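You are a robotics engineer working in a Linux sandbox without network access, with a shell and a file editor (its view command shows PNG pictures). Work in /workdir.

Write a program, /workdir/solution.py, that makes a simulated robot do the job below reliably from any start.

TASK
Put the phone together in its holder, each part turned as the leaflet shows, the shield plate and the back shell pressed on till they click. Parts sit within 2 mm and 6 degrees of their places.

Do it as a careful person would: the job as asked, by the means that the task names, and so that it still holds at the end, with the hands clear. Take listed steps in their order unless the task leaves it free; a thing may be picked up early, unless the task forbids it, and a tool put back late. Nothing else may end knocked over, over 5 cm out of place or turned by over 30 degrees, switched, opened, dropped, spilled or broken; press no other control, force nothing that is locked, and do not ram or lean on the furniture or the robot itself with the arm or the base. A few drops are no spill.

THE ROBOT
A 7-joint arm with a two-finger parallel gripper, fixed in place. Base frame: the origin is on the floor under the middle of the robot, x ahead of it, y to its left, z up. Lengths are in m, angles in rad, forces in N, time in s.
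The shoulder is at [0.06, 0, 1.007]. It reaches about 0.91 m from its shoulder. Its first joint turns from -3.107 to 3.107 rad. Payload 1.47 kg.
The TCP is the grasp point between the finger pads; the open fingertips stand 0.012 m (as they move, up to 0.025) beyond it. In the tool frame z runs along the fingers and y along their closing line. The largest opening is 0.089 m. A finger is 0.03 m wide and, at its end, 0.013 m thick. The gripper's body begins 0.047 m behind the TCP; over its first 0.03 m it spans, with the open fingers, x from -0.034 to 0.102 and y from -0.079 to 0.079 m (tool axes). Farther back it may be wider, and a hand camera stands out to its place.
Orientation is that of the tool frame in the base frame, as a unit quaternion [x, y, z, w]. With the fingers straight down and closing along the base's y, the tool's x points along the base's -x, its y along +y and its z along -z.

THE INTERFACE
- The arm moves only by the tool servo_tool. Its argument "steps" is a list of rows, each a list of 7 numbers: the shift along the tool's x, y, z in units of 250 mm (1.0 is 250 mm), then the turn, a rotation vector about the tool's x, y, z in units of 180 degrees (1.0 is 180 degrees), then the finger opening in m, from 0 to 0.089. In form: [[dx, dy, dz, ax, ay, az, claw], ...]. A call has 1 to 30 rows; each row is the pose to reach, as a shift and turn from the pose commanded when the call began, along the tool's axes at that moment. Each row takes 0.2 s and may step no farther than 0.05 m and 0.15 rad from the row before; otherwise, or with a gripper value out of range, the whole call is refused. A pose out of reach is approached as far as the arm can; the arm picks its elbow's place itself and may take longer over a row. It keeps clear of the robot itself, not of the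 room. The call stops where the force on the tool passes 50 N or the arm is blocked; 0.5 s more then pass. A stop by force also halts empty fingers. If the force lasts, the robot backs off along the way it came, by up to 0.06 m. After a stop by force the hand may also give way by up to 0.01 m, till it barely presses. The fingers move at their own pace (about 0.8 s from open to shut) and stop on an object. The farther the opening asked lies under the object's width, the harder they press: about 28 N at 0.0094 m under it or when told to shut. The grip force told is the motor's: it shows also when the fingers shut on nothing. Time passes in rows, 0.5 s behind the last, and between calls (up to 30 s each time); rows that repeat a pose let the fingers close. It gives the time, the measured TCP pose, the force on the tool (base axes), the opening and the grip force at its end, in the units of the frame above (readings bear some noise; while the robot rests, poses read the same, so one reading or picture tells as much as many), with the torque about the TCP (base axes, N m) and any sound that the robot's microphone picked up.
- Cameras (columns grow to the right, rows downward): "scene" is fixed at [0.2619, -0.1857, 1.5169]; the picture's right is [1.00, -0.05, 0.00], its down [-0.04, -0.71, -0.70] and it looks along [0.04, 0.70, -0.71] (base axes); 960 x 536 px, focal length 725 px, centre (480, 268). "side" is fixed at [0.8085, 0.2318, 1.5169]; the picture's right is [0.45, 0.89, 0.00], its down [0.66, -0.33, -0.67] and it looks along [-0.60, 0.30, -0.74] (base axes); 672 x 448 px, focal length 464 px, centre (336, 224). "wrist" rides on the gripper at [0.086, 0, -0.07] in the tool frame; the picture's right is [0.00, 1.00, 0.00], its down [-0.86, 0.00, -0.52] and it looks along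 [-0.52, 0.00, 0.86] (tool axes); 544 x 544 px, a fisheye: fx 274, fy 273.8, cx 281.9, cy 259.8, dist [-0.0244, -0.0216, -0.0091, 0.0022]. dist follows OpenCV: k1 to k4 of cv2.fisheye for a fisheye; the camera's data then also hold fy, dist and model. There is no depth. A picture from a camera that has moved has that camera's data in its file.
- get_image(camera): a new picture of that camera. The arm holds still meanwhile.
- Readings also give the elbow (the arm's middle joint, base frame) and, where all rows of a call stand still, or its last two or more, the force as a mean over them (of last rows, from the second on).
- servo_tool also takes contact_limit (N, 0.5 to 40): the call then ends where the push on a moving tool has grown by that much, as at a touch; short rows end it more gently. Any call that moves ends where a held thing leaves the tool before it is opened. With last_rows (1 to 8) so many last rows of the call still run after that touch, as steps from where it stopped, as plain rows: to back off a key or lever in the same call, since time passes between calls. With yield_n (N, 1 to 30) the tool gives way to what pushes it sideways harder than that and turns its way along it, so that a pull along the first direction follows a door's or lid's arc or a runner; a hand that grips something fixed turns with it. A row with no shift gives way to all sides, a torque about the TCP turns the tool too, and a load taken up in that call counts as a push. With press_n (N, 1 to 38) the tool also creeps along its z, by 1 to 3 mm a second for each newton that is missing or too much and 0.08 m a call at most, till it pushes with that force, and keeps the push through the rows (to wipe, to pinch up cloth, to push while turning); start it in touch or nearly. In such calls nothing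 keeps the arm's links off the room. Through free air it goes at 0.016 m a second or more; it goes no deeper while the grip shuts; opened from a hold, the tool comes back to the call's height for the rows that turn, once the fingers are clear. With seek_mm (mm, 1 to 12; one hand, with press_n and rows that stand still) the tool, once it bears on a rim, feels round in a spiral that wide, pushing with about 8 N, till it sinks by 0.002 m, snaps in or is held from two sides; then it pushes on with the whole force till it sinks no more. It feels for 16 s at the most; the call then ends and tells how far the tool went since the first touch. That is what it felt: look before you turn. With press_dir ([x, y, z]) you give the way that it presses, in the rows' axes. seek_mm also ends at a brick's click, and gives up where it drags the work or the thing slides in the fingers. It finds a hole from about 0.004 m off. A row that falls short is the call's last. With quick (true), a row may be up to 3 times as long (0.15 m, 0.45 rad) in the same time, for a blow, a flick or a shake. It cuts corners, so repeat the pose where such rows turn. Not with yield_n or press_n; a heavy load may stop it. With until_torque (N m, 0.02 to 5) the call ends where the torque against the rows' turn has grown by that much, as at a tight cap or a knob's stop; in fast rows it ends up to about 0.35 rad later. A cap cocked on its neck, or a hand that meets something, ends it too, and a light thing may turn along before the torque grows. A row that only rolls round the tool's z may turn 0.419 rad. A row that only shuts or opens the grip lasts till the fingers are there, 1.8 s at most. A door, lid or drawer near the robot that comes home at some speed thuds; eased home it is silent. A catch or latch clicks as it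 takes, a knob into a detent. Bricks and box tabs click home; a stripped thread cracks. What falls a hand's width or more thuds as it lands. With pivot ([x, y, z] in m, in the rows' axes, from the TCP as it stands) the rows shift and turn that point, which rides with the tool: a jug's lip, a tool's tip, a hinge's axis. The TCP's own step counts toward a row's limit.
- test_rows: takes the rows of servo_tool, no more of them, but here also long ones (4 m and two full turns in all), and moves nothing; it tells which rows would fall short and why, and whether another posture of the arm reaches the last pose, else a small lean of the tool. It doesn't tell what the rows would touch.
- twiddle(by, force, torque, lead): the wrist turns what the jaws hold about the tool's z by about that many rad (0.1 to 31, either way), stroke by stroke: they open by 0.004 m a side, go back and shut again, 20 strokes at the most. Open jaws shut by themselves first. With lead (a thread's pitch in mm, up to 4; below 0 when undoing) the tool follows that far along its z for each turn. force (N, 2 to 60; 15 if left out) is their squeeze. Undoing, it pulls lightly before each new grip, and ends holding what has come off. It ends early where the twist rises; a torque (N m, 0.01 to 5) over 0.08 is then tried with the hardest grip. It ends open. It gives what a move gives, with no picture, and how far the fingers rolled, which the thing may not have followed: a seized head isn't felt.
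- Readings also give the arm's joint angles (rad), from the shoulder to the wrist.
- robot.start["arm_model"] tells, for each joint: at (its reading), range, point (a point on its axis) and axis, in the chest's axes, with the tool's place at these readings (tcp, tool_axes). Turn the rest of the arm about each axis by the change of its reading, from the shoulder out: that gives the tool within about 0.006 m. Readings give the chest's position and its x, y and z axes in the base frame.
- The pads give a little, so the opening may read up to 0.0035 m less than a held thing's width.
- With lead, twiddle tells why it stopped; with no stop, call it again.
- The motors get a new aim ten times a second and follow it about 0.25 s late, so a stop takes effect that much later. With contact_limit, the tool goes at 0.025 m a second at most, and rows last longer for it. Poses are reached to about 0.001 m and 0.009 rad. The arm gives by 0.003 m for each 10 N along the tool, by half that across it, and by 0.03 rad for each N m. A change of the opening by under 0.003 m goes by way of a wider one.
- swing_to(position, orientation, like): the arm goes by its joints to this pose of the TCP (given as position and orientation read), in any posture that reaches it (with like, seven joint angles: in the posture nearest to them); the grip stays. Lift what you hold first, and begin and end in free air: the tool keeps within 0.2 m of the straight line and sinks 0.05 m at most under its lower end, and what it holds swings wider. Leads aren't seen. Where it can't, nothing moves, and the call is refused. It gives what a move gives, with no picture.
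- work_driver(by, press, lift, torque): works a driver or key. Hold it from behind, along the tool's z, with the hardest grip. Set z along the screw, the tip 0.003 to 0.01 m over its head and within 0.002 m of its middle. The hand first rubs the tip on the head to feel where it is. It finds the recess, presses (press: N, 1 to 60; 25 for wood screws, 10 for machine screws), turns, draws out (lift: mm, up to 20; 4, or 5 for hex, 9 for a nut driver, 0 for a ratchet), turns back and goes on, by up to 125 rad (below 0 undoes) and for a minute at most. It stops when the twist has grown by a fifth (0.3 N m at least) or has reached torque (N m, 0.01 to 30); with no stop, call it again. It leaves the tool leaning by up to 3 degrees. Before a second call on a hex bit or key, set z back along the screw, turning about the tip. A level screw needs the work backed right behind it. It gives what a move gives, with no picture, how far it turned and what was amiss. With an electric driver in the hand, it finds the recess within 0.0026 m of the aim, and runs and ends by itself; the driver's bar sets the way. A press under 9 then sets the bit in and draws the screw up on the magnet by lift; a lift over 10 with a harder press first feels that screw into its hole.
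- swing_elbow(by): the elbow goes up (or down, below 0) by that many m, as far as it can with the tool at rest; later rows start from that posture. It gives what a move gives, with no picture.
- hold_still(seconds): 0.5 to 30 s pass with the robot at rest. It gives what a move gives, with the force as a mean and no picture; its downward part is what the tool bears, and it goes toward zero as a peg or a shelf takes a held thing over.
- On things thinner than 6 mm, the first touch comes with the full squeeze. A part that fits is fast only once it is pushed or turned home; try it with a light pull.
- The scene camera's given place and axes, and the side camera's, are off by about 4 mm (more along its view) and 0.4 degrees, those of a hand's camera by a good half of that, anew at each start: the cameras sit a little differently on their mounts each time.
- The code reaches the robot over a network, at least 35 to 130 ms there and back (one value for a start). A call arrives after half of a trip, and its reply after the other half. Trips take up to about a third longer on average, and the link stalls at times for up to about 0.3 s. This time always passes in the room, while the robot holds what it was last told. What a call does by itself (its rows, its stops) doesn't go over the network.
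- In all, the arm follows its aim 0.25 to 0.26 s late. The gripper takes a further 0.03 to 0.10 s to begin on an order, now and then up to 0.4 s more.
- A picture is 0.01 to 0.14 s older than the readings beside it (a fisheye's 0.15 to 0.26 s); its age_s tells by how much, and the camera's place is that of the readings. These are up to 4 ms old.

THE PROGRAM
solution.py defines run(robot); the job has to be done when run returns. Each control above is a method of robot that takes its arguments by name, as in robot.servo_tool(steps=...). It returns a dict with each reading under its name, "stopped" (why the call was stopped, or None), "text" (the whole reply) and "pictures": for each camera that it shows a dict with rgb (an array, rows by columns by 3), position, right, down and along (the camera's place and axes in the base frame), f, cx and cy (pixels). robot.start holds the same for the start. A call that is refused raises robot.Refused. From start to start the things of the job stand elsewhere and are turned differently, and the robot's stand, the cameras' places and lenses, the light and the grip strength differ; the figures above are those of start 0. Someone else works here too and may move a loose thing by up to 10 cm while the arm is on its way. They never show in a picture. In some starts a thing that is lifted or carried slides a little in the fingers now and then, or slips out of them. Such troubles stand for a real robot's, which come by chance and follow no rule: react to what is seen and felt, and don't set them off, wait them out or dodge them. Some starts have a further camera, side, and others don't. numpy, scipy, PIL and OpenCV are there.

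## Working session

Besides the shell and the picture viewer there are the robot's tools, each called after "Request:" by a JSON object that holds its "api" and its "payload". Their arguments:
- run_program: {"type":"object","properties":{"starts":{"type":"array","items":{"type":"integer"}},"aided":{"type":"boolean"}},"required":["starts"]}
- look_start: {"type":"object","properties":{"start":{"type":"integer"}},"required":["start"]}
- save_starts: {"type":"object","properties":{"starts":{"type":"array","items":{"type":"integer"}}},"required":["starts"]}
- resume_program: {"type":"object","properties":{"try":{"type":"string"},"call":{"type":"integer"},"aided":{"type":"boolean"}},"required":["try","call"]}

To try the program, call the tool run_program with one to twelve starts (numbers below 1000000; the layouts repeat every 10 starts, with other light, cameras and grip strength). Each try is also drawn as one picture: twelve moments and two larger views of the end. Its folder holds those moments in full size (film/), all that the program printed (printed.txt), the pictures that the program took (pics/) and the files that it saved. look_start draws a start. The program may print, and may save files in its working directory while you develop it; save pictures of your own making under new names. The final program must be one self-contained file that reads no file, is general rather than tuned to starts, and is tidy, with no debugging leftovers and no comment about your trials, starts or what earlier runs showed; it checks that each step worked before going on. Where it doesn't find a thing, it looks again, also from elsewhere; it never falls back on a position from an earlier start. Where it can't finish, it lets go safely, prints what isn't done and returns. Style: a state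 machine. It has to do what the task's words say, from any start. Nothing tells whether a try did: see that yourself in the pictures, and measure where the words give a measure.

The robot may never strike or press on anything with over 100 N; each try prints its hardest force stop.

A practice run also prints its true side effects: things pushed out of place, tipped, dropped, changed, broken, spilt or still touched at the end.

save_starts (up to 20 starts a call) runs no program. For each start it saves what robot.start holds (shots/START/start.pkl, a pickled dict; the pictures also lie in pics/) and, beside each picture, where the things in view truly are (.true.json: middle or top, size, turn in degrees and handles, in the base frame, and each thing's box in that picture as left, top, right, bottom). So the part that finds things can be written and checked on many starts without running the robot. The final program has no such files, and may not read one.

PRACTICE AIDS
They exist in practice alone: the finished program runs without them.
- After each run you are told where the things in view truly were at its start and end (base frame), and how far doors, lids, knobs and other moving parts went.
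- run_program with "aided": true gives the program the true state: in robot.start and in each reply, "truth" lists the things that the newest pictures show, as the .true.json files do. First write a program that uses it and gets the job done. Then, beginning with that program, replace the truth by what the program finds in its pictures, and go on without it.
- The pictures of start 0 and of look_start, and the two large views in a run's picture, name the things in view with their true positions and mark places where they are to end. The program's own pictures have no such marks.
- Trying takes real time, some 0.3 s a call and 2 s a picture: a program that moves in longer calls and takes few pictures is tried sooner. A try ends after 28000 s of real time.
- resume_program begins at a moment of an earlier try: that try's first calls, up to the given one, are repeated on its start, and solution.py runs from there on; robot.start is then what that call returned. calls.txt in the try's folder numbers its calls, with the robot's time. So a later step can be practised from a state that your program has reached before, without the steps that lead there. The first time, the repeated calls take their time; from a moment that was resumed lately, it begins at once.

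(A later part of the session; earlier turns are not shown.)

```bash
cd /workdir/dev; cat s1_geom.py s2_models.py
```

```text
"""Put the phone together in its holder, in the order of the leaflet.

Lengths are in mm and poses are 4 x 4 matrices in the base frame, unless a name says otherwise.
"""
import collections
import dataclasses
import functools
import itertools
import re

import cv2
import numpy as np
from scipy.spatial.transform import Rotation

UP = np.array([0.0, 0.0, 1.0])


# ---------------------------------------------------------------------------- poses

def pose(position=(0, 0, 0), rotvec=(0, 0, 0)):
    out = np.eye(4)
    out[:3, :3] = cv2.Rodrigues(np.asarray(rotvec, float))[0]
    out[:3, 3] = position
    return out


def shift(x=0.0, y=0.0, z=0.0):
    return pose((x, y, z))


def turn(axis, degrees):
    return pose(rotvec=np.radians(degrees) * np.eye(3)["xyz".index(axis)])


def inverse(a):
    out = np.eye(4)
    out[:3, :3] = a[:3, :3].T
    out[:3, 3] = -a[:3, :3].T @ a[:3, 3]
    return out


def apply(a, points):
    return np.asarray(points, float) @ a[:3, :3].T + a[:3, 3]


def twist(a):
    """Shift and rotation vector of a pose."""
    return np.concatenate([a[:3, 3], Rotation.from_matrix(a[:3, :3]).as_rotvec()])


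def unit(v):
    return np.asarray(v, float) / max(np.linalg.norm(v), 1e-9)


def heading(a):
    return np.degrees(np.arctan2(a[1, 0], a[0, 0]))


def lean(a):
    """Angle in degrees between a thing's own z and the vertical."""
    return np.degrees(np.arccos(np.clip(a[2, 2], -1, 1)))


def is_level(a):
    """Whether a thing lies level, on its back or on its face."""
    return abs(lean(a) - 90) > 89


def turned_to(a, degrees):
    """The pose turned about the vertical through its origin to that heading."""
    return pose(a[:3, 3]) @ turn("z", degrees - heading(a)) @ pose(-a[:3, 3]) @ a


def wrap(degrees):
    return (degrees + 180) % 360 - 180


def adjoint(a):
    """Carries a twist from a's own axes into the axes that a is given in."""
    out = np.zeros((6, 6))
    out[:3, :3] = out[3:, 3:] = a[:3, :3]
    out[:3, 3:] = np.cross(a[:3, 3], a[:3, :3].T).T
    return out


# ---------------------------------------------------------------------------- shapes

def rounded(x0, x1, y0, y1, radius=0.0):
    """Counter-clockwise outline of a rectangle with round corners."""
    radius = min(radius, (x1 - x0) / 2 - 0.01, (y1 - y0) / 2 - 0.01)
    arc = np.linspace(0, 90, 5) if radius > 0.3 else np.array([45.0])
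    radius = radius if radius > 0.3 else 0.0
    corners = [(x1 - radius, y1 - radius), (x0 + radius, y1 - radius),
               (x0 + radius, y0 + radius), (x1 - radius, y0 + radius)]
    return np.array([(x + radius * np.cos(a), y + radius * np.sin(a))
                     for k, (x, y) in enumerate(corners) for a in np.radians(arc + 90 * k)])


class Shape:
    """A body made of upright slabs.

    A row is (material, x0, x1, y0, y1, z0, z1, corner radius). A slab without thickness is a
    print on a face, and a "hole" is cut through the slab before it.
    """

    def __init__(self, rows):
        self.starts, self.ends, self.edge_face = [], [], []
        self.normals, self.offsets, self.face_patch, self.patches = [], [], [], []
        slabs = []
        for material, x0, x1, y0, y1, z0, z1, radius in rows:
            outline = rounded(x0, x1, y0, y1, radius)
            if material == "hole":
                slabs[-1][1].append(outline[::-1])
            else:
                slabs.append((material, [outline], z0, z1))
        for slab in slabs:
            self._add_slab(*slab)
        for name in ("starts", "ends", "edge_face", "normals", "offsets", "face_patch"):
            setattr(self, name, np.array(getattr(self, name)))
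        self.low, self.high = self.starts.min(0), self.starts.max(0)
        self.size, self.middle = self.high - self.low, (self.high + self.low) / 2
        self.corners = np.array(np.meshgrid(*zip(self.low, self.high))).reshape(3, -1).T

    def _add_slab(self, material, loops, z0, z1):
        def at(loop, z):
            return np.column_stack([loop, np.full(len(loop), z)])

        self._add_face([at(loop, z1) for loop in loops], UP, (material, "top"))
        if z1 - z0 < 0.05:
            return
        self._add_face([at(loop, z0) for loop in loops], -UP, (material, "bottom"))
        for loop in loops:
            for a, b in zip(loop, np.roll(loop, -1, 0)):
                normal = unit([b[1] - a[1], a[0] - b[0], 0])
                quarter = round(np.degrees(np.arctan2(normal[1], normal[0])) / 90) % 4
                wall = np.array([[*a, z0], [*b, z0], [*b, z1], [*a, z1]])
                self._add_face([wall], normal, (material, quarter))

    def _add_face(self, loops, normal, patch):
        if patch not in self.patches:
            self.patches.append(patch)
        for loop in loops:
            self.starts.extend(loop)
            self.ends.extend(np.roll(loop, -1, 0))
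            self.edge_face.extend([len(self.normals)] * len(loop))
        self.normals.append(normal)
        self.offsets.append(normal @ loops[0][0])
        self.face_patch.append(self.patches.index(patch))


def runs(counts):
    """0 .. n-1 for each n of counts, end to end."""
    return np.arange(counts.sum()) - np.repeat(np.cumsum(counts) - counts, counts)


def rasterise(shape, placed, focal, centre, size):
    """Draws a shape, placed in a pinhole camera's axes: patch number + 1 and 1 / depth per pixel."""
    width, height = size
    normals = shape.normals @ placed[:3, :3].T
    offsets = shape.offsets + normals @ placed[:3, 3]
    keep = offsets[shape.edge_face] < -1e-3
    face = shape.edge_face[keep]
    a, b = (apply(placed, p[keep]) for p in (shape.starts, shape.ends))
    a, b = (focal * p[:, :2] / np.maximum(p[:, 2:], 5.0) + centre for p in (a, b))
    first, last = (np.clip(np.ceil(pick(a[:, 1], b[:, 1])), 0, height).astype(int)
                   for pick in (np.minimum, np.maximum))
    edge = np.repeat(np.arange(len(a)), last - first)
    row = first[edge] + runs(last - first)
    a, b, face = a[edge], b[edge], face[edge]
    column = a[:, 0] + (row - a[:, 1]) * (b[:, 0] - a[:, 0]) / (b[:, 1] - a[:, 1])
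    column = np.clip(np.ceil(column), 0, width).astype(np.int64)
    crossings = np.sort((face * height + row) * (width + 1) + column)
    face, pixel = np.divmod(crossings[::2], height * (width + 1))
    row, column = np.divmod(pixel, width + 1)
    length = crossings[1::2] - crossings[::2]
    plane = normals[face] / offsets[face, None] * 2.0 ** 36
    near = (plane[:, 0] * (column - centre[0]) + plane[:, 1] * (row - centre[1])) / focal + plane[:, 2]
    along = runs(length)
    keys = (np.repeat(near.astype(np.int64) * 256 + shape.face_patch[face] + 1, length)
            + np.repeat((plane[:, 0] / focal).astype(np.int64) * 256, length) * along)
    buffer = np.zeros(width * height, np.int64)
    np.maximum.at(buffer, np.repeat(row * width + column, length) + along, keys)
    buffer = buffer.reshape(height, width)
    return buffer & 255, buffer.astype(np.float32) * np.float32(2.0 ** -44)


def draw_flat(shape, placed, half, pitch):
    """Patch number + 1 and z of a shape seen from far above, on a grid of rows along y about the origin."""
    far, count = 6000.0, int(half / pitch)
    seen = np.diag([1.0, 1.0, -1.0, 1.0]) @ shift(z=-far) @ placed
    patch, near = rasterise(shape, seen, far / pitch, (count, count), (2 * count + 1,) * 2)
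    return patch, far - 1 / np.maximum(near, 0.5 / far)


# ---------------------------------------------------------------------------- the kit

def disc(material, x, y, radius, z0, z1):
    return material, x - radius, x + radius, y - radius, y + radius, z0, z1, radius


def block(material, x, y, length, width, z0, z1, radius=0.0):
    return material, x - length / 2, x + length / 2, y - width / 2, y + width / 2, z0, z1, radius


# Usual colour of each material where the trays read 140, and the spread of its log brightness.
TRAY_GREY = 140.0
COLOURS = {
    "black": ((58, 58, 58), 0.33), "glass": ((38, 38, 44), 0.35), "blue": ((47, 76, 130), 0.2),
    "brass": ((115, 108, 84), 0.35), "gold": ((165, 138, 72), 0.3), "green": ((51, 83, 63), 0.25),
    "mesh": ((145, 145, 143), 0.25), "navy": ((66, 78, 145), 0.3), "red": ((180, 78, 74), 0.22),
    "silver": ((171, 170, 167), 0.18), "slate": ((61, 77, 121), 0.2), "steel": ((140, 140, 138), 0.42),
    "violet": ((60, 65, 116), 0.22), "white": ((228, 218, 210), 0.2), "yellow": ((218, 162, 49), 0.2),
    "mat": ((52, 122, 145), 0.3), "tray": ((135, 135, 135), 0.2), "shade": ((85, 85, 85), 0.35),
    "floor": ((115, 115, 117), 0.35)}

# Parts are drawn as they lie in the phone: x along it, away from its cameras, and z up.
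SHAPES = {
    "logic board": Shape([
        block("green", 0, 0, 33.5, 37.9, 0, 0.9, 4), ("steel", -14.47, 4.0, -16.59, 1.82, 0.9, 2.3, 0),
        ("steel", -14.41, -3.02, 4.95, 15.77, 0.9, 2.3, 0), ("black", 0.13, 8.92, 6.01, 14.96, 0.9, 2.0, 0),
        ("gold", 11.55, 14.51, -3.11, 5.72, 0.9, 1.9, 0), ("gold", 11.55, 14.51, -15.11, -6.28, 0.9, 1.9, 0)]),
    "camera block": Shape([
        block("steel", 0, 0, 25.5, 11.34, 0, 4.55, 0.8),
        *[disc("black", x, 0, 3.56, 4.55, 5.2) for x in (-8.42, 0, 8.42)],
        *[disc("glass", x, 0, 2.3, 5.22, 5.22) for x in (-8.42, 0, 8.42)]]),
    "port board": Shape([
        block("blue", 0, 0, 20, 38, 0, 0.75, 4.2), ("steel", 2.65, 9.59, 2.76, 11.02, 0.75, 1.7, 0),
        ("gold", -8.02, -5.14, -11.9, -2.03, 0.75, 1.65, 0)]),
    "coin motor": Shape([disc("brass", 0, 0, 4.95, 0, 3.3), disc("black", 0, 0, 3.84, 3.5, 3.5)]),
    "loudspeaker": Shape([
        block("black", 0, 0, 19.9, 37.9, 0, 2.45, 4), ("silver", -6.05, 5.9, -14.93, 0.91, 2.47, 2.47, 0),
        ("mesh", -4.76, 4.61, -13.64, -0.38, 2.49, 2.49, 0), ("gold", -7.03, -3.04, 12.54, 15.51, 2.47, 2.47, 0),
        ("gold", -7.03, -3.04, 8.03, 10.99, 2.47, 2.47, 0)]),
    "pouch cell": Shape([
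        block("black", 0, 0, 65, 51.8, 0, 3.9, 1.75), ("yellow", -32.33, -23.96, -24.5, 24.5, 3.92, 3.92, 0),
        ("white", 10.11, 28.55, -20.05, -6.03, 3.92, 3.92, 0), ("mesh", 11.08, 26.73, -19.1, -7.06, 3.94, 3.94, 0)]),
    "shield plate": Shape([
        ("slate", -62.1, -20, -26.15, 13.62, 0, 0.85, 4.2), ("slate", -62.1, -20, 0, 13.62, 0, 0.85, 0),
        ("slate", -30.39, 42.25, -26.15, 26.15, 0, 0.85, 0), ("black", 30, 62.1, -26.15, 26.15, 0, 0.83, 4.2),
        ("steel", -25.99, 42.25, -25.26, 25.26, 0.87, 0.87, 0), disc("violet", -38.92, 0, 5.83, 0.87, 0.87)]),
    "back shell": Shape([
        block("navy", 0, 0, 131.9, 60, 0, 3.7, 7.9), ("black", -58.64, -30.74, 13.74, 26.41, 3.7, 4.0, 5),
        disc("white", -53.15, 9.03, 1.87, 3.72, 3.72), disc("violet", -39.15, 0, 5.9, 3.72, 3.72)]),
    "sim carrier": Shape([
        ("red", -7.52, 7.52, -13.39, 13.49, 0, 1.2, 2.5), ("red", -8.35, 8.35, -13.49, -12.15, -0.6, 2.0, 0),
        ("white", -4.43, 4.43, -5.17, 7.25, 1.22, 1.22, 0), ("gold", -3.57, 3.57, -3.15, 5.33, 1.24, 1.24, 0)])}
ORDER = list(SHAPES)
LOGIC, CAMERA, PORT, MOTOR, SPEAKER, CELL, SHIELD, SHELL, SIM = ORDER
CLIPPED = SHIELD, SHELL

# The most misfit that a true match of each part leaves.
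MISFIT_LIMIT = {LOGIC: 0.55, CAMERA: 0.48, PORT: 0.62, MOTOR: 0.62, SPEAKER: 0.42, CELL: 0.7, SHIELD: 0.7,
                SHELL: 0.72, SIM: 0.45}
FRAME_MISFIT_LIMIT = 0.6

# Places in the phone, from the middle of the frame's underside.
SEATS = {LOGIC: (-45.2, -7.05, 3.99), CAMERA: (-44.55, 20.23, 1.88), PORT: (51.9, -7.05, 2.03),
         MOTOR: (52.15, 19.5, 3.3), SPEAKER: (51.9, -7.05, 3.7), CELL: (6.78, 0, 2.03),
         SHIELD: (0, 0, 6.8), SHELL: (0, 0, 4.85), SIM: (-45.8, -17.85, 1.5)}
SHELL_HOLLOW, RIB_HEIGHT = 3.0, 6.72
SLOT_WALL, SIM_LET_GO, SIM_NOSE = -29.8, -16.5, np.array([0, 13.49, 0.6])
FRAME = Shape([
    block("rim", 0, 0, 131.74, 59.82, 0, 4.85, 8.1), block("hole", 0, 0, 124.96, 53.22, 0, 0, 4.3),
    block("lip", 0, 0, 128.38, 56.72, 4.85, 7.78, 6.4), block("hole", 0, 0, 124.96, 53.22, 0, 0, 4.3),
    ("logic floor", -62.48, -27.93, -26.61, 12.5, 3.99, 3.99, 3.0),
    ("rib", -62.48, -27.93, -26.61, 12.5, 3.89, 3.89, 0),
    ("camera floor", -62.48, -27.93, 12.5, 26.61, 1.88, 1.88, 0),
    ("cell floor", -27.93, 41.35, -26.61, 26.61, 2.03, 2.03, 0),
    ("port floor", 41.35, 62.48, -26.61, 14.04, 2.03, 2.03, 0),
    ("rib", -27.93, -26.6, -26.61, 26.61, 1, 6.72, 0), ("rib", 40.16, 41.35, -26.61, 26.61, 1, 6.72, 0),
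    ("rib", -62.48, -27.93, 12.5, 13.85, 1, 6.72, 0),
    ("rib", -62.48, -58.16, 13.85, 26.61, 1, 6.83, 0), ("rib", -30.95, -27.93, 13.85, 26.61, 1, 6.83, 0),
    ("rib", 41.35, 62.48, 12.5, 26.61, 1, 6.72, 0), ("hole", 46.68, 57.61, 14.04, 24.97, 0, 0, 0),
    ("motor floor", 46.68, 57.61, 14.04, 24.97, 3.79, 3.79, 0)])

# The mat and what stands on it, each from the middle of the mat's surface under it.
MAT_SIZE, HOLDER_SIZE = (660, 340), (170, 84)
FRAME_HEIGHT, TRAY_HEIGHT, STAND_HEIGHT = 26.5, 2.5, 11.5
HOLDER = Shape([
    block("steel", 0, 0, *HOLDER_SIZE, 0, 4, 6), block("steel", 0, 0, 146, 46, 4, 20),
    *[block("black", x, y, 7.5, 6, 4, 31.8) for x, y in ((-48, 33), (0, 33), (48, 33), (-26, -33), (48, -33))],
    *[block("black", x, 0, 7, 31, 20, 31.8) for x in (-69.5, 69.5)]])
TRAYS = {
    (150, 200): {LOGIC: (-45, 65, 23.6, 26.5), CAMERA: (40, 65, 17.9, 8), PORT: (-45, -8, 14, 26.6),
                 SPEAKER: (40, -8, 14, 26.6), MOTOR: (-45, -75, 7, 7), SIM: (40, -75, 9.2, 17)},
    (150, 250): {SHELL: (0, 92, 100, 40), SHIELD: (0, -2, 95, 26), CELL: (0, -92, 50, 38)}}


# ---------------------------------------------------------------------------- the hand

HAND_CAMERA = shift(85.7, 0, -70) @ turn("y", -31.16) @ turn("z", 90)
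LENS_CIRCLE, PALM_EDGE = 1.02, 0.56
WIDE_OPEN, MOST_SWIVEL = 89.0, 168.0
SHOULDER, WRIST_BEHIND, WRIST_ASIDE = np.array([60.0, 0.0, 1007.0]), 246.8, 76.0
UPPER_ARM, FOREARM, FOREARM_KINK = 297.6, 351.1, 12.75
STILL, SPRING = 5, 0.3


def tip_reach(opening):
    """How far the fingertips stand beyond the TCP."""
    return float(np.interp(opening, [0, 10, 20, 40, 60, 75, 89], [24.6, 25.0, 25.1, 24.0, 21.0, 17.1, 12.0]))


def hand_silhouette(opening):
    """Boxes in the tool's axes that cover the fingers in the hand camera's picture."""
    tip, half = tip_reach(opening), opening / 2
    return [box for side in (-1, 1) for box in (
        ((-16, side * (half - 0.2), tip - 40), (16, side * (half + 8), tip + 0.6)),
        ((-16, side * (half + 4), tip - 40), (16, side * (half + 15), tip - 10)),
        ((-15, side * (half - 1), -50), (15, side * (half + 30), tip - 40)))]
```

```bash
cd /workdir/dev; cat s3b_bench.py s3c_parts.py
```

```text
# ---------------------------------------------------------------------------- finding the bench

def from_above(view, centre, half, pitch):
    """Colours of a level square in rows along y, and where the view shows it."""
    axis = np.arange(-int(half / pitch), int(half / pitch) + 1) * pitch
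    points = np.stack([*np.meshgrid(axis, axis), np.zeros((len(axis),) * 2)], -1) + centre
    return view.sample(apply(inverse(view.camera), points))


def mat_map(view, centre, half, pitch):
    """1 where a level square has the mat's colour, -1 where it has another, 0 where it is unseen."""
    rgb, clear = from_above(view, centre, half, pitch)
    _, red, blue = np.moveaxis(hues(rgb), -1, 0)
    return np.where((red < -0.35) & (blue > -0.05) & (blue < 0.42), 1, -1).astype(np.float32) * clear


def find_rectangle(signs, centre, half, pitch, size, border):
    """The best place for a rectangle that is 1 inside and -1 round about, and its score up to 1."""
    reach = np.ceil((np.hypot(*size) / 2 + border) / pitch)
    x, y = np.meshgrid(*[np.arange(-reach, reach + 1) * pitch] * 2)
    best = (-1.0, None)
    for yaw in np.arange(0, 180, 3.0):
        along, across = apply(turn("z", -yaw), np.stack([x, y, 0 * x], -1))[..., :2].transpose(2, 0, 1)
        outside = np.maximum(np.abs(along) - size[0] / 2, np.abs(across) - size[1] / 2)
        inner, outer = (outside < 0) & (outside > -1.5 * border), (outside > 0) & (outside < border)
        kernel = (inner / inner.sum() - outer / outer.sum()).astype(np.float32) / 2
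        _, score, _, (column, row) = cv2.minMaxLoc(cv2.filter2D(signs, -1, kernel, borderType=cv2.BORDER_CONSTANT))
        if score > best[0]:
            best = score, pose(centre + [column * pitch - half, row * pitch - half, 0]) @ turn("z", yaw)
    return best


def find_mat(views):
    """The mat lies at the height where the views agree on it. Returns its pose or None."""
    def agreement(height):
        maps = np.array([mat_map(view, height * UP, 1000, 10) for view in views])
        votes, against = (maps > 0).sum(0), (maps < 0).sum(0)
        return (votes > 1).sum() / (((votes > 0) & (votes + against > 1)).sum() + 100)

    centre = max(np.arange(500, 1000, 5), key=agreement) * UP
    signs = np.sign(sum(mat_map(view, centre, 1000, 8) for view in views) + 0.5 * np.max(
        [mat_map(view, centre, 1000, 8) > 0 for view in views], 0)).astype(np.float32)
    score, mat = find_rectangle(signs, centre, 1000, 8, MAT_SIZE, 25)
    return mat if score > 0.4 else None


def find_plates(views, mat):
    """Rough poses of the holder and the trays by their sizes; those not seen are left out."""
    centre = mat[:3, 3]
    signs = -np.sign(sum(mat_map(view, centre, 420, 3) for view in views))
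    found = {size: find_rectangle(signs, centre, 420, 3, size, 12) for size in (HOLDER_SIZE, *TRAYS)}
    return {size: where for size, (score, where) in found.items() if score > 0.6}


def tray_shape(size, stands=()):
    return Shape([block("tray", 0, 0, *size, 0, TRAY_HEIGHT, 6),
                  *[block("tray", *stand, TRAY_HEIGHT, STAND_HEIGHT) for stand in stands]])


class Bench:
    """Where the frame, the trays and the parts are. A part whose place is unknown is not in `parts`."""

    def __init__(self, mat, frame):
        self.frame = frame
        self.level = frame[2, 3] - FRAME_HEIGHT
        self.mat = pose([*mat[:2, 3], self.level]) @ turn("z", heading(mat))
        self.trays, self.stands, self.parts = {}, {}, {}

    def add_tray(self, size, near, views):
        """Measures a tray. Things on it seem to stick out, so the mat is wherever any view shows it."""
        centre = np.array([*near[:2], self.level + TRAY_HEIGHT / 2])
        maps = np.array([mat_map(view, centre, 200, 2) for view in views])
        signs = np.where((maps > 0).any(0), -1, (maps < 0).any(0)).astype(np.float32)
        rough = find_rectangle(signs, centre, 200, 2, size, 12)[1]
        facing = heading(self.frame) + wrap(2 * (heading(rough) - heading(self.frame))) / 2
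        rough = pose([*rough[:2, 3], self.level]) @ turn("z", facing)
        tray, _ = refine(tray_shape(size), rough, views, (5, 2.5), (rough, [10, 10, 0.01, 1e-4, 1e-4, 0.1]), rounds=5)
        self.trays[size] = tray_shape(size, TRAYS[size].values()), tray
        self.stands.update({name: tray @ shift(x, y, STAND_HEIGHT) for name, (x, y, _, _) in TRAYS[size].items()})

    def seat(self, name):
        return self.frame @ shift(*SEATS[name])

    def in_frame(self, placed):
        x, y, z = apply(inverse(self.frame), placed[:3, 3])
        return abs(x) < FRAME.high[0] and abs(y) < FRAME.high[1] and z > -2

    def on_mat(self, points, margin):
        return (np.abs(apply(inverse(self.mat), points)[..., :2]) < np.divide(MAT_SIZE, 2) - margin).all(-1)

    def things(self, without=None):
        """Shapes and poses of all that is known to be on the mat."""
        return [(HOLDER, self.frame @ shift(z=-FRAME_HEIGHT)), (FRAME, self.frame), *self.trays.values(),
                *[(SHAPES[name], where) for name, where in self.parts.items() if name != without]]


class Relief:
    """The heights of all that is known on the bench, in a square about a centre."""

    def __init__(self, bench, centre, half, without=None, pitch=0.5):
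        self.centre, self.pitch, self.count = np.array([*centre[:2], 0.0]), pitch, int(half / pitch)
        self.heights = np.full((2 * self.count + 1,) * 2, bench.level, np.float32)
        for shape, where in bench.things(without):
            local = pose(-self.centre - bench.level * UP) @ where
            if np.linalg.norm(local[:2, 3]) < 1.42 * half + np.linalg.norm(shape.size) / 2:
                self.heights = np.maximum(self.heights, draw_flat(shape, local, half, pitch)[1] + bench.level)
        self.grown = {0: self.heights}

    @property
    def points(self):
        axis = np.arange(-self.count, self.count + 1) * self.pitch
        return np.stack([*np.meshgrid(axis, axis), self.heights], -1) + self.centre

    def at(self, points, margin=0):
        """The greatest height within a margin of each point; the least, if the margin is below 0."""
        if margin not in self.grown:
            round_about = cv2.getStructuringElement(cv2.MORPH_ELLIPSE, (2 * round(abs(margin) / self.pitch) + 1,) * 2)
            self.grown[margin] = (cv2.dilate if margin > 0 else cv2.erode)(self.heights, round_about)
        cells = np.clip((points - self.centre)[..., :2] / self.pitch + self.count + 0.5, 0, 2 * self.count).astype(int)
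        return self.grown[margin][cells[..., 1], cells[..., 0]]


# ---------------------------------------------------------------------------- finding parts

UPRIGHT = [np.eye(4)] * 4 + [turn(axis, a) for axis in "xy" for a in (-30, 30)]
OVERTURNED = [turn(axis, a) for axis in "xy" for a in (-80, 80)] + [turn("x", 180)] * 2


def usual_hues(material):
    return hues(np.array(COLOURS[material][0], float))


def likelihood(colours, material):
    """How densely a material gives these colours, with a floor for glare and the unforeseen."""
    middle = usual_hues(material)
    spread = np.array([COLOURS[material][1], *[0.04 + 0.17 * np.hypot(*middle[1:])] * 2])
    distance = (((colours - middle) / spread).astype(np.float32) ** 2).sum(-1)
    return np.exp(-0.5 * distance) / np.float32(15.75 * spread.prod()) + 2.0


def material_of(patch):
    material, side = patch
    if material == "tray" and side != "top":
        return "shade"
    return material if material in COLOURS else "floor" if "floor" in material else "black"


@functools.cache
def skin(shape):
    """Points spread over a shape's outside, about its middle: their places, normals and materials."""
    pitch = np.sqrt(shape.size[0] * shape.size[1]) / 13
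    points, normals, materials = [], [], []
    for side in [turn("x", a) for a in (0, 90, 180, 270)] + [turn("y", a) for a in (90, 270)]:
        patch, height = draw_flat(shape, side @ pose(-shape.middle), shape.size.max() / 2 + pitch, pitch)
        row, column = np.nonzero(patch)
        flat = (np.column_stack([column, row]) - len(patch) // 2) * pitch
        points.extend(apply(inverse(side), np.column_stack([flat, height[row, column]])))
        normals.extend([side[2, :3]] * len(row))
        materials.extend(shape.patches[k - 1][0] for k in patch[row, column])
    return np.array(points, np.float32), np.array(normals, np.float32), np.array(materials)


class Overlook:
    """A level square of a view, with the odds that each pixel shows a material and not the known scene."""

    def __init__(self, view, bench, name, centre, half, pitch):
        self.eye = view.camera[:3, 3]
        self.focal = (self.eye[2] - centre[2]) / pitch
        self.centre = (self.eye - centre)[:2] / pitch + int(half / pitch)
        rgb, clear = from_above(view, centre, half, pitch)
        colours, names = hues(rgb), list(COLOURS)
        known, self.near = np.full(clear.shape, -1), np.zeros(clear.shape, np.float32)
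        corners = apply(bench.mat, np.pad(rounded(-0.5, 0.5, -0.5, 0.5) * MAT_SIZE, ((0, 0), (0, 1))))
        outline = np.round((corners - centre)[:, :2] / pitch + int(half / pitch)).astype(np.int32)
        known[cv2.fillConvexPoly(np.zeros(clear.shape, np.uint8), outline, 1) > 0] = names.index("mat")
        for shape, where in bench.things(name):
            seen = np.diag([1.0, 1.0, -1.0, 1.0]) @ pose(-self.eye) @ where
            patch, near = rasterise(shape, seen, self.focal, self.centre, clear.shape)
            numbers = np.array([0] + [names.index(material_of(p)) for p in shape.patches])
            known, self.near = np.where(near > self.near, numbers[patch], known), np.maximum(near, self.near)
        clear &= known >= 0
        usual = np.full(clear.shape, 2.0, np.float32)
        for number in np.unique(known[clear]):
            there = cv2.dilate((known == number).astype(np.uint8), np.ones((3, 3), np.uint8)) > 0
            usual[there] = np.maximum(usual[there], likelihood(colours[there], names[number]))

        _, normals, materials = skin(SHAPES[name])
        average = (np.mean([usual_hues(m) for m in materials[normals[:, 2] > 0.5]], 0) + usual_hues("tray")) / 2
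        mask = clear.astype(np.float32)[..., None]
        wide = 0.25 * np.sqrt(SHAPES[name].size[:2].prod()) / pitch
        contrast = colours - blur(colours * mask, wide) / (blur(mask, wide) + 1e-3)
        on_tray = clear & (np.abs(self.near * (self.eye[2] - bench.level - TRAY_HEIGHT) - 1) < 0.003)
        on_tray = cv2.erode(on_tray.astype(np.uint8), np.ones((11, 11), np.uint8))
        self.shadows = np.clip(contrast[..., 0], -0.1, 0.1).astype(np.float32) * on_tray
        strange = np.clip(12 / np.sqrt(usual), 1.0, 6.0)
        self.odds = np.array([clear * (np.clip(np.log(likelihood(colours, m) / usual), -2.5, 1.5)
                                       + np.clip(2.5 * strange * (contrast @ (usual_hues(m) - average)), -3, 3))
                              for m in np.unique(materials)], np.float32)
        self.odds[:, [0, -1]] = self.odds[:, :, [0, -1]] = 0

    def cells(self, offsets):
        """Row and column of points that are given from the eye, and whether nothing known hides them."""
        depth = np.maximum(-offsets[..., 2:], 5.0)
        cells = np.clip(self.focal * offsets[..., :2] / depth + self.centre + 0.5, 0, len(self.near) - 1).astype(int)
        row, column = cells[..., 1], cells[..., 0]
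        return row, column, (depth[..., 0] - 1.0) * self.near[row, column] < 1


class Search:
    """Makes guesses at a part's pose from its colours, leaving out what known things account for."""

    def __init__(self, bench, name, views, centre, half):
        self.shape = SHAPES[name]
        self.points, self.normals, materials = skin(self.shape)
        self.material = np.unique(materials, return_inverse=True)[1]
        centre = np.array([*centre[:2], bench.level + 8])
        room, pitch = half + self.shape.size.max() / 2 + 25, 0.55 + self.shape.size.max() / 150
        self.overlooks = [Overlook(view, bench, name, centre, room, pitch) for view in views]
        self.places = Relief(bench, centre, half, name, 2.0).points.reshape(-1, 3) + self.shape.size[2] * UP
        self.spread = 0.22 * np.sqrt(self.shape.size[:2].prod()) / pitch
        self.level, self.square = bench.level, (centre, room, pitch)

    def score(self, turns, middles):
        """Mean odds over the part's face and the views, for each of these attitudes and places."""
        total = np.zeros(len(turns))
        turned = self.points @ turns.transpose(0, 2, 1).astype(np.float32)
        for overlook in self.overlooks:
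            offsets = (middles - overlook.eye).astype(np.float32)
            toward = -np.einsum("nij,ni->nj", turns, offsets) / np.linalg.norm(offsets, axis=1, keepdims=True)
            facing = toward @ self.normals.T
            which, point = np.nonzero(facing > 0.05)
            row, column, free = overlook.cells(turned[which, point] + offsets[which])
            odds = np.where(free, overlook.odds[self.material[point], row, column], -0.3)
            total += np.bincount(which, odds * facing[which, point], len(turns))
        return total / (len(self.overlooks) * (self.normals[:, 2] > 0.5).sum())

    def support(self, placed):
        return self.score(placed[None, :3, :3], apply(placed, self.shape.middle)[None])[0]

    def seeds(self, count):
        """Places, apart from each other, that have all of the part's colours round them."""
        shares = np.sqrt(np.bincount(self.material, self.normals[:, 2] + 1.2))
        votes = 0
        for overlook in self.overlooks:
            cells = overlook.cells(self.places - overlook.eye)[:2]
            for share, odds in zip(shares, overlook.odds):
                votes = votes + share * np.sqrt(blur(np.maximum(odds - 1, 0), self.spread)[cells] + 1e-6)
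        chosen = []
        for _ in range(count):
            chosen.append(self.places[np.argmax(votes)])
            votes[np.linalg.norm((self.places - chosen[-1])[:, :2], axis=1) < 0.5 * self.shape.size.max() + 6] = -1
        return chosen

    def face_down(self):
        """The likeliest pose for a part that has a tray's colour and stands out only by its shadow."""
        shadows = sum(overlook.shadows for overlook in self.overlooks)
        return find_rectangle(shadows, *self.square, self.shape.size[:2], 3)[1] @ turn("x", 180)

    def guesses(self, seed, attitudes, level=False):
        """Lets many guesses wander uphill from a seed, dropping the worse; returns a few unlike ones."""
        free = 0.0 if level else 1.0
        dice = np.random.default_rng(0)
        turns = np.array([(turn("z", yaw + 5 * k) @ attitude)[:3, :3]
                          for k, attitude in enumerate(attitudes) for yaw in range(0, 360, 20)])
        middles, scores = np.tile(seed, (len(turns), 1)), np.full(len(turns), -np.inf)
        size = 1.2 + self.shape.size.max() / 14
        for keep, tries, stride in ((70, 8, 1), (36, 10, 0.7), (20, 16, 0.5), (12, 24, 0.35), (10, 30, 0.2)):
            count = len(turns) * tries
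            wobble = Rotation.from_rotvec(dice.normal(0, 0.16 * stride, (count, 3)) * [free, free, 1]).as_matrix()
            new_turns = wobble @ np.repeat(turns, tries, 0)
            new_middles = np.repeat(middles, tries, 0) + dice.normal(0, stride, (count, 3)) * [size, size, 3 * free]
            lowest = self.level + 0.4 * np.abs(new_turns[:, 2]) @ self.shape.size
            new_middles[:, 2] = np.maximum(new_middles[:, 2], lowest)
            new_scores = self.score(new_turns, new_middles)
            best = new_scores.reshape(-1, tries).argmax(1) + tries * np.arange(len(turns))
            better = new_scores[best] > scores
            for old, new in ((turns, new_turns), (middles, new_middles), (scores, new_scores)):
                old[better] = new[best[better]]
            order = np.argsort(-scores)[:keep]
            turns, middles, scores = turns[order], middles[order], scores[order]
        unlike = [k for k in range(len(turns)) if all(np.trace(turns[j].T @ turns[k]) < 2.7 for j in range(k))]
        return [(scores[k], pose(middles[k], Rotation.from_matrix(turns[k]).as_rotvec()) @ pose(-self.shape.middle))
                for k in unlike[:3]]


def half_turned(name, placed, axis="z"):
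    middle = pose(SHAPES[name].middle)
    return placed @ middle @ turn(axis, 180) @ inverse(middle)


def bottom(name, placed):
    return apply(placed, SHAPES[name].corners)[:, 2].min()


def fit(bench, name, guess, views, spread=None, coarse=True):
    """Refines a guess at a part's pose, within a spread if one is given; returns the pose and its misfit."""
    shape = SHAPES[name]
    step = 1.5 if shape.size.max() > 50 else 1.0
    others = [(other, where) for other, where in bench.things(name)
              if np.linalg.norm((where - guess)[:3, 3]) < (np.linalg.norm(other.size) + shape.size.max()) / 2 + 20]
    placed, matches = refine(shape, guess, views, (2 * step, step) if coarse else (step,),
                             None if spread is None else (guess, spread), others)
    return placed, misfit(matches)


def rests(bench, name, placed):
    """Whether a part at this pose bears on the mat or a known thing on it, neither sunk in nor in the air."""
    shape = SHAPES[name]
    points = apply(placed, skin(shape)[0] + shape.middle)
    ground = Relief(bench, apply(placed, shape.middle), shape.size.max() / 2 + 12, name)
    sunk = -np.percentile(points[:, 2] - ground.at(points, -2), 3)
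    borne = (points[:, 2] - ground.at(points, 2)).min() < 2.5
    return borne and sunk < 2 + SHELL_HOLLOW * (name == SHELL) and bench.on_mat(points.mean(0), 18)


def lies_flat(bench, name, placed):
    """The level pose on what is under a part, if the measured pose is about that; else None."""
    shape, overturned = SHAPES[name], lean(placed) > 90
    middle = apply(placed, shape.middle)
    level = pose(middle) @ turn("z", heading(placed)) @ turn("x", 180 * overturned) @ pose(-shape.middle)
    under = (Relief(bench, middle, shape.size[:2].min() / 4, name).heights.max()
             - (bottom(name, level) if overturned else level[2, 3]))
    rise = shape.size[:2].max() * np.hypot(*placed[:2, 2])
    return shift(z=under) @ level if abs(under) < 2.2 and rise < 2.6 + shape.size.max() / 30 else None


def misfit_limit(bench, name, placed, lenient=True):
    """A part fits worse among the frame's ribs, and on its edge, where it shows glaring sides and little face."""
    return MISFIT_LIMIT[name] + lenient * max(0.15 * (60 < lean(placed) < 120), 0.1 * bench.in_frame(placed))


def locate(bench, name, views, centre, half, lenient=True):
    """Searches a square for a part, the likely places first. Returns its pose or None."""
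    search = Search(bench, name, views, centre, half)
    shape, limit = SHAPES[name], MISFIT_LIMIT[name]

    def guesses():
        if np.abs(bench.stands[name][:2, 3] - centre[:2]).max() < half:
            yield search.guesses(apply(bench.stands[name], shape.middle), UPRIGHT[:4], level=True)[:2]
        for seed in search.seeds(4):
            yield sorted(search.guesses(seed, UPRIGHT) + search.guesses(seed, OVERTURNED), key=lambda g: -g[0])[:3]

    def matches(guess):
        placed, left = fit(bench, name, guess, views)
        good = (left < misfit_limit(bench, name, placed, lenient) and search.support(placed) > 0
                and rests(bench, name, placed))
        return [(left + 0.3 * limit * (lean(placed) > 100), left, placed)] if good else []

    found, tried = [], []
    for group in guesses():
        for score, guess in group:
            if score > 0:
                found += matches(guess)
                tried.append(guess)
        if any(rank < 0.8 * limit and lies_flat(bench, name, placed) is not None for rank, _, placed in found):
            break
    if all(rank > 0.8 * limit for rank, _, _ in found):
        found += [match for guess in tried for match in matches(half_turned(name, guess, "x"))]
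    if not found and name == CAMERA:
        guess = search.face_down()
        placed, left = fit(bench, name, guess, views)
        stays = np.abs(apply(placed, shape.corners) - apply(guess, shape.corners)).max() < 3
        return placed if stays and left < 0.8 * limit and rests(bench, name, placed) else None
    if not found:
        return None
    _, left, placed = min(found, key=lambda entry: entry[0])
    other, other_left = fit(bench, name, half_turned(name, placed), views)
    return other if other_left < 0.95 * left and rests(bench, name, other) else placed


def seat_error(bench, name):
    """How far a part is from its seat: sideways, in degrees of turn, and upward at its highest corner."""
    shape, off = SHAPES[name], inverse(bench.seat(name)) @ bench.parts[name]
    turned = 0.0 if name == MOTOR else wrap(2 * heading(off)) / 2 if name == CAMERA else heading(off)
    rim = skin(shape)[0] + shape.middle
    return np.linalg.norm(apply(off, shape.middle)[:2] - shape.middle[:2]), turned, (apply(off, rim) - rim)[:, 2].max()


def seated(bench, name):
    sideways, turned, high = seat_error(bench, name)
    if name in CLIPPED:
        return sideways < 1.1 and abs(turned) < 1.0 and high < 2.6
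    return name != SIM and sideways < 1.3 and abs(turned) < 3.5 and high < 0.5 + (RIB_HEIGHT - SEATS[name][2]) / 2
```

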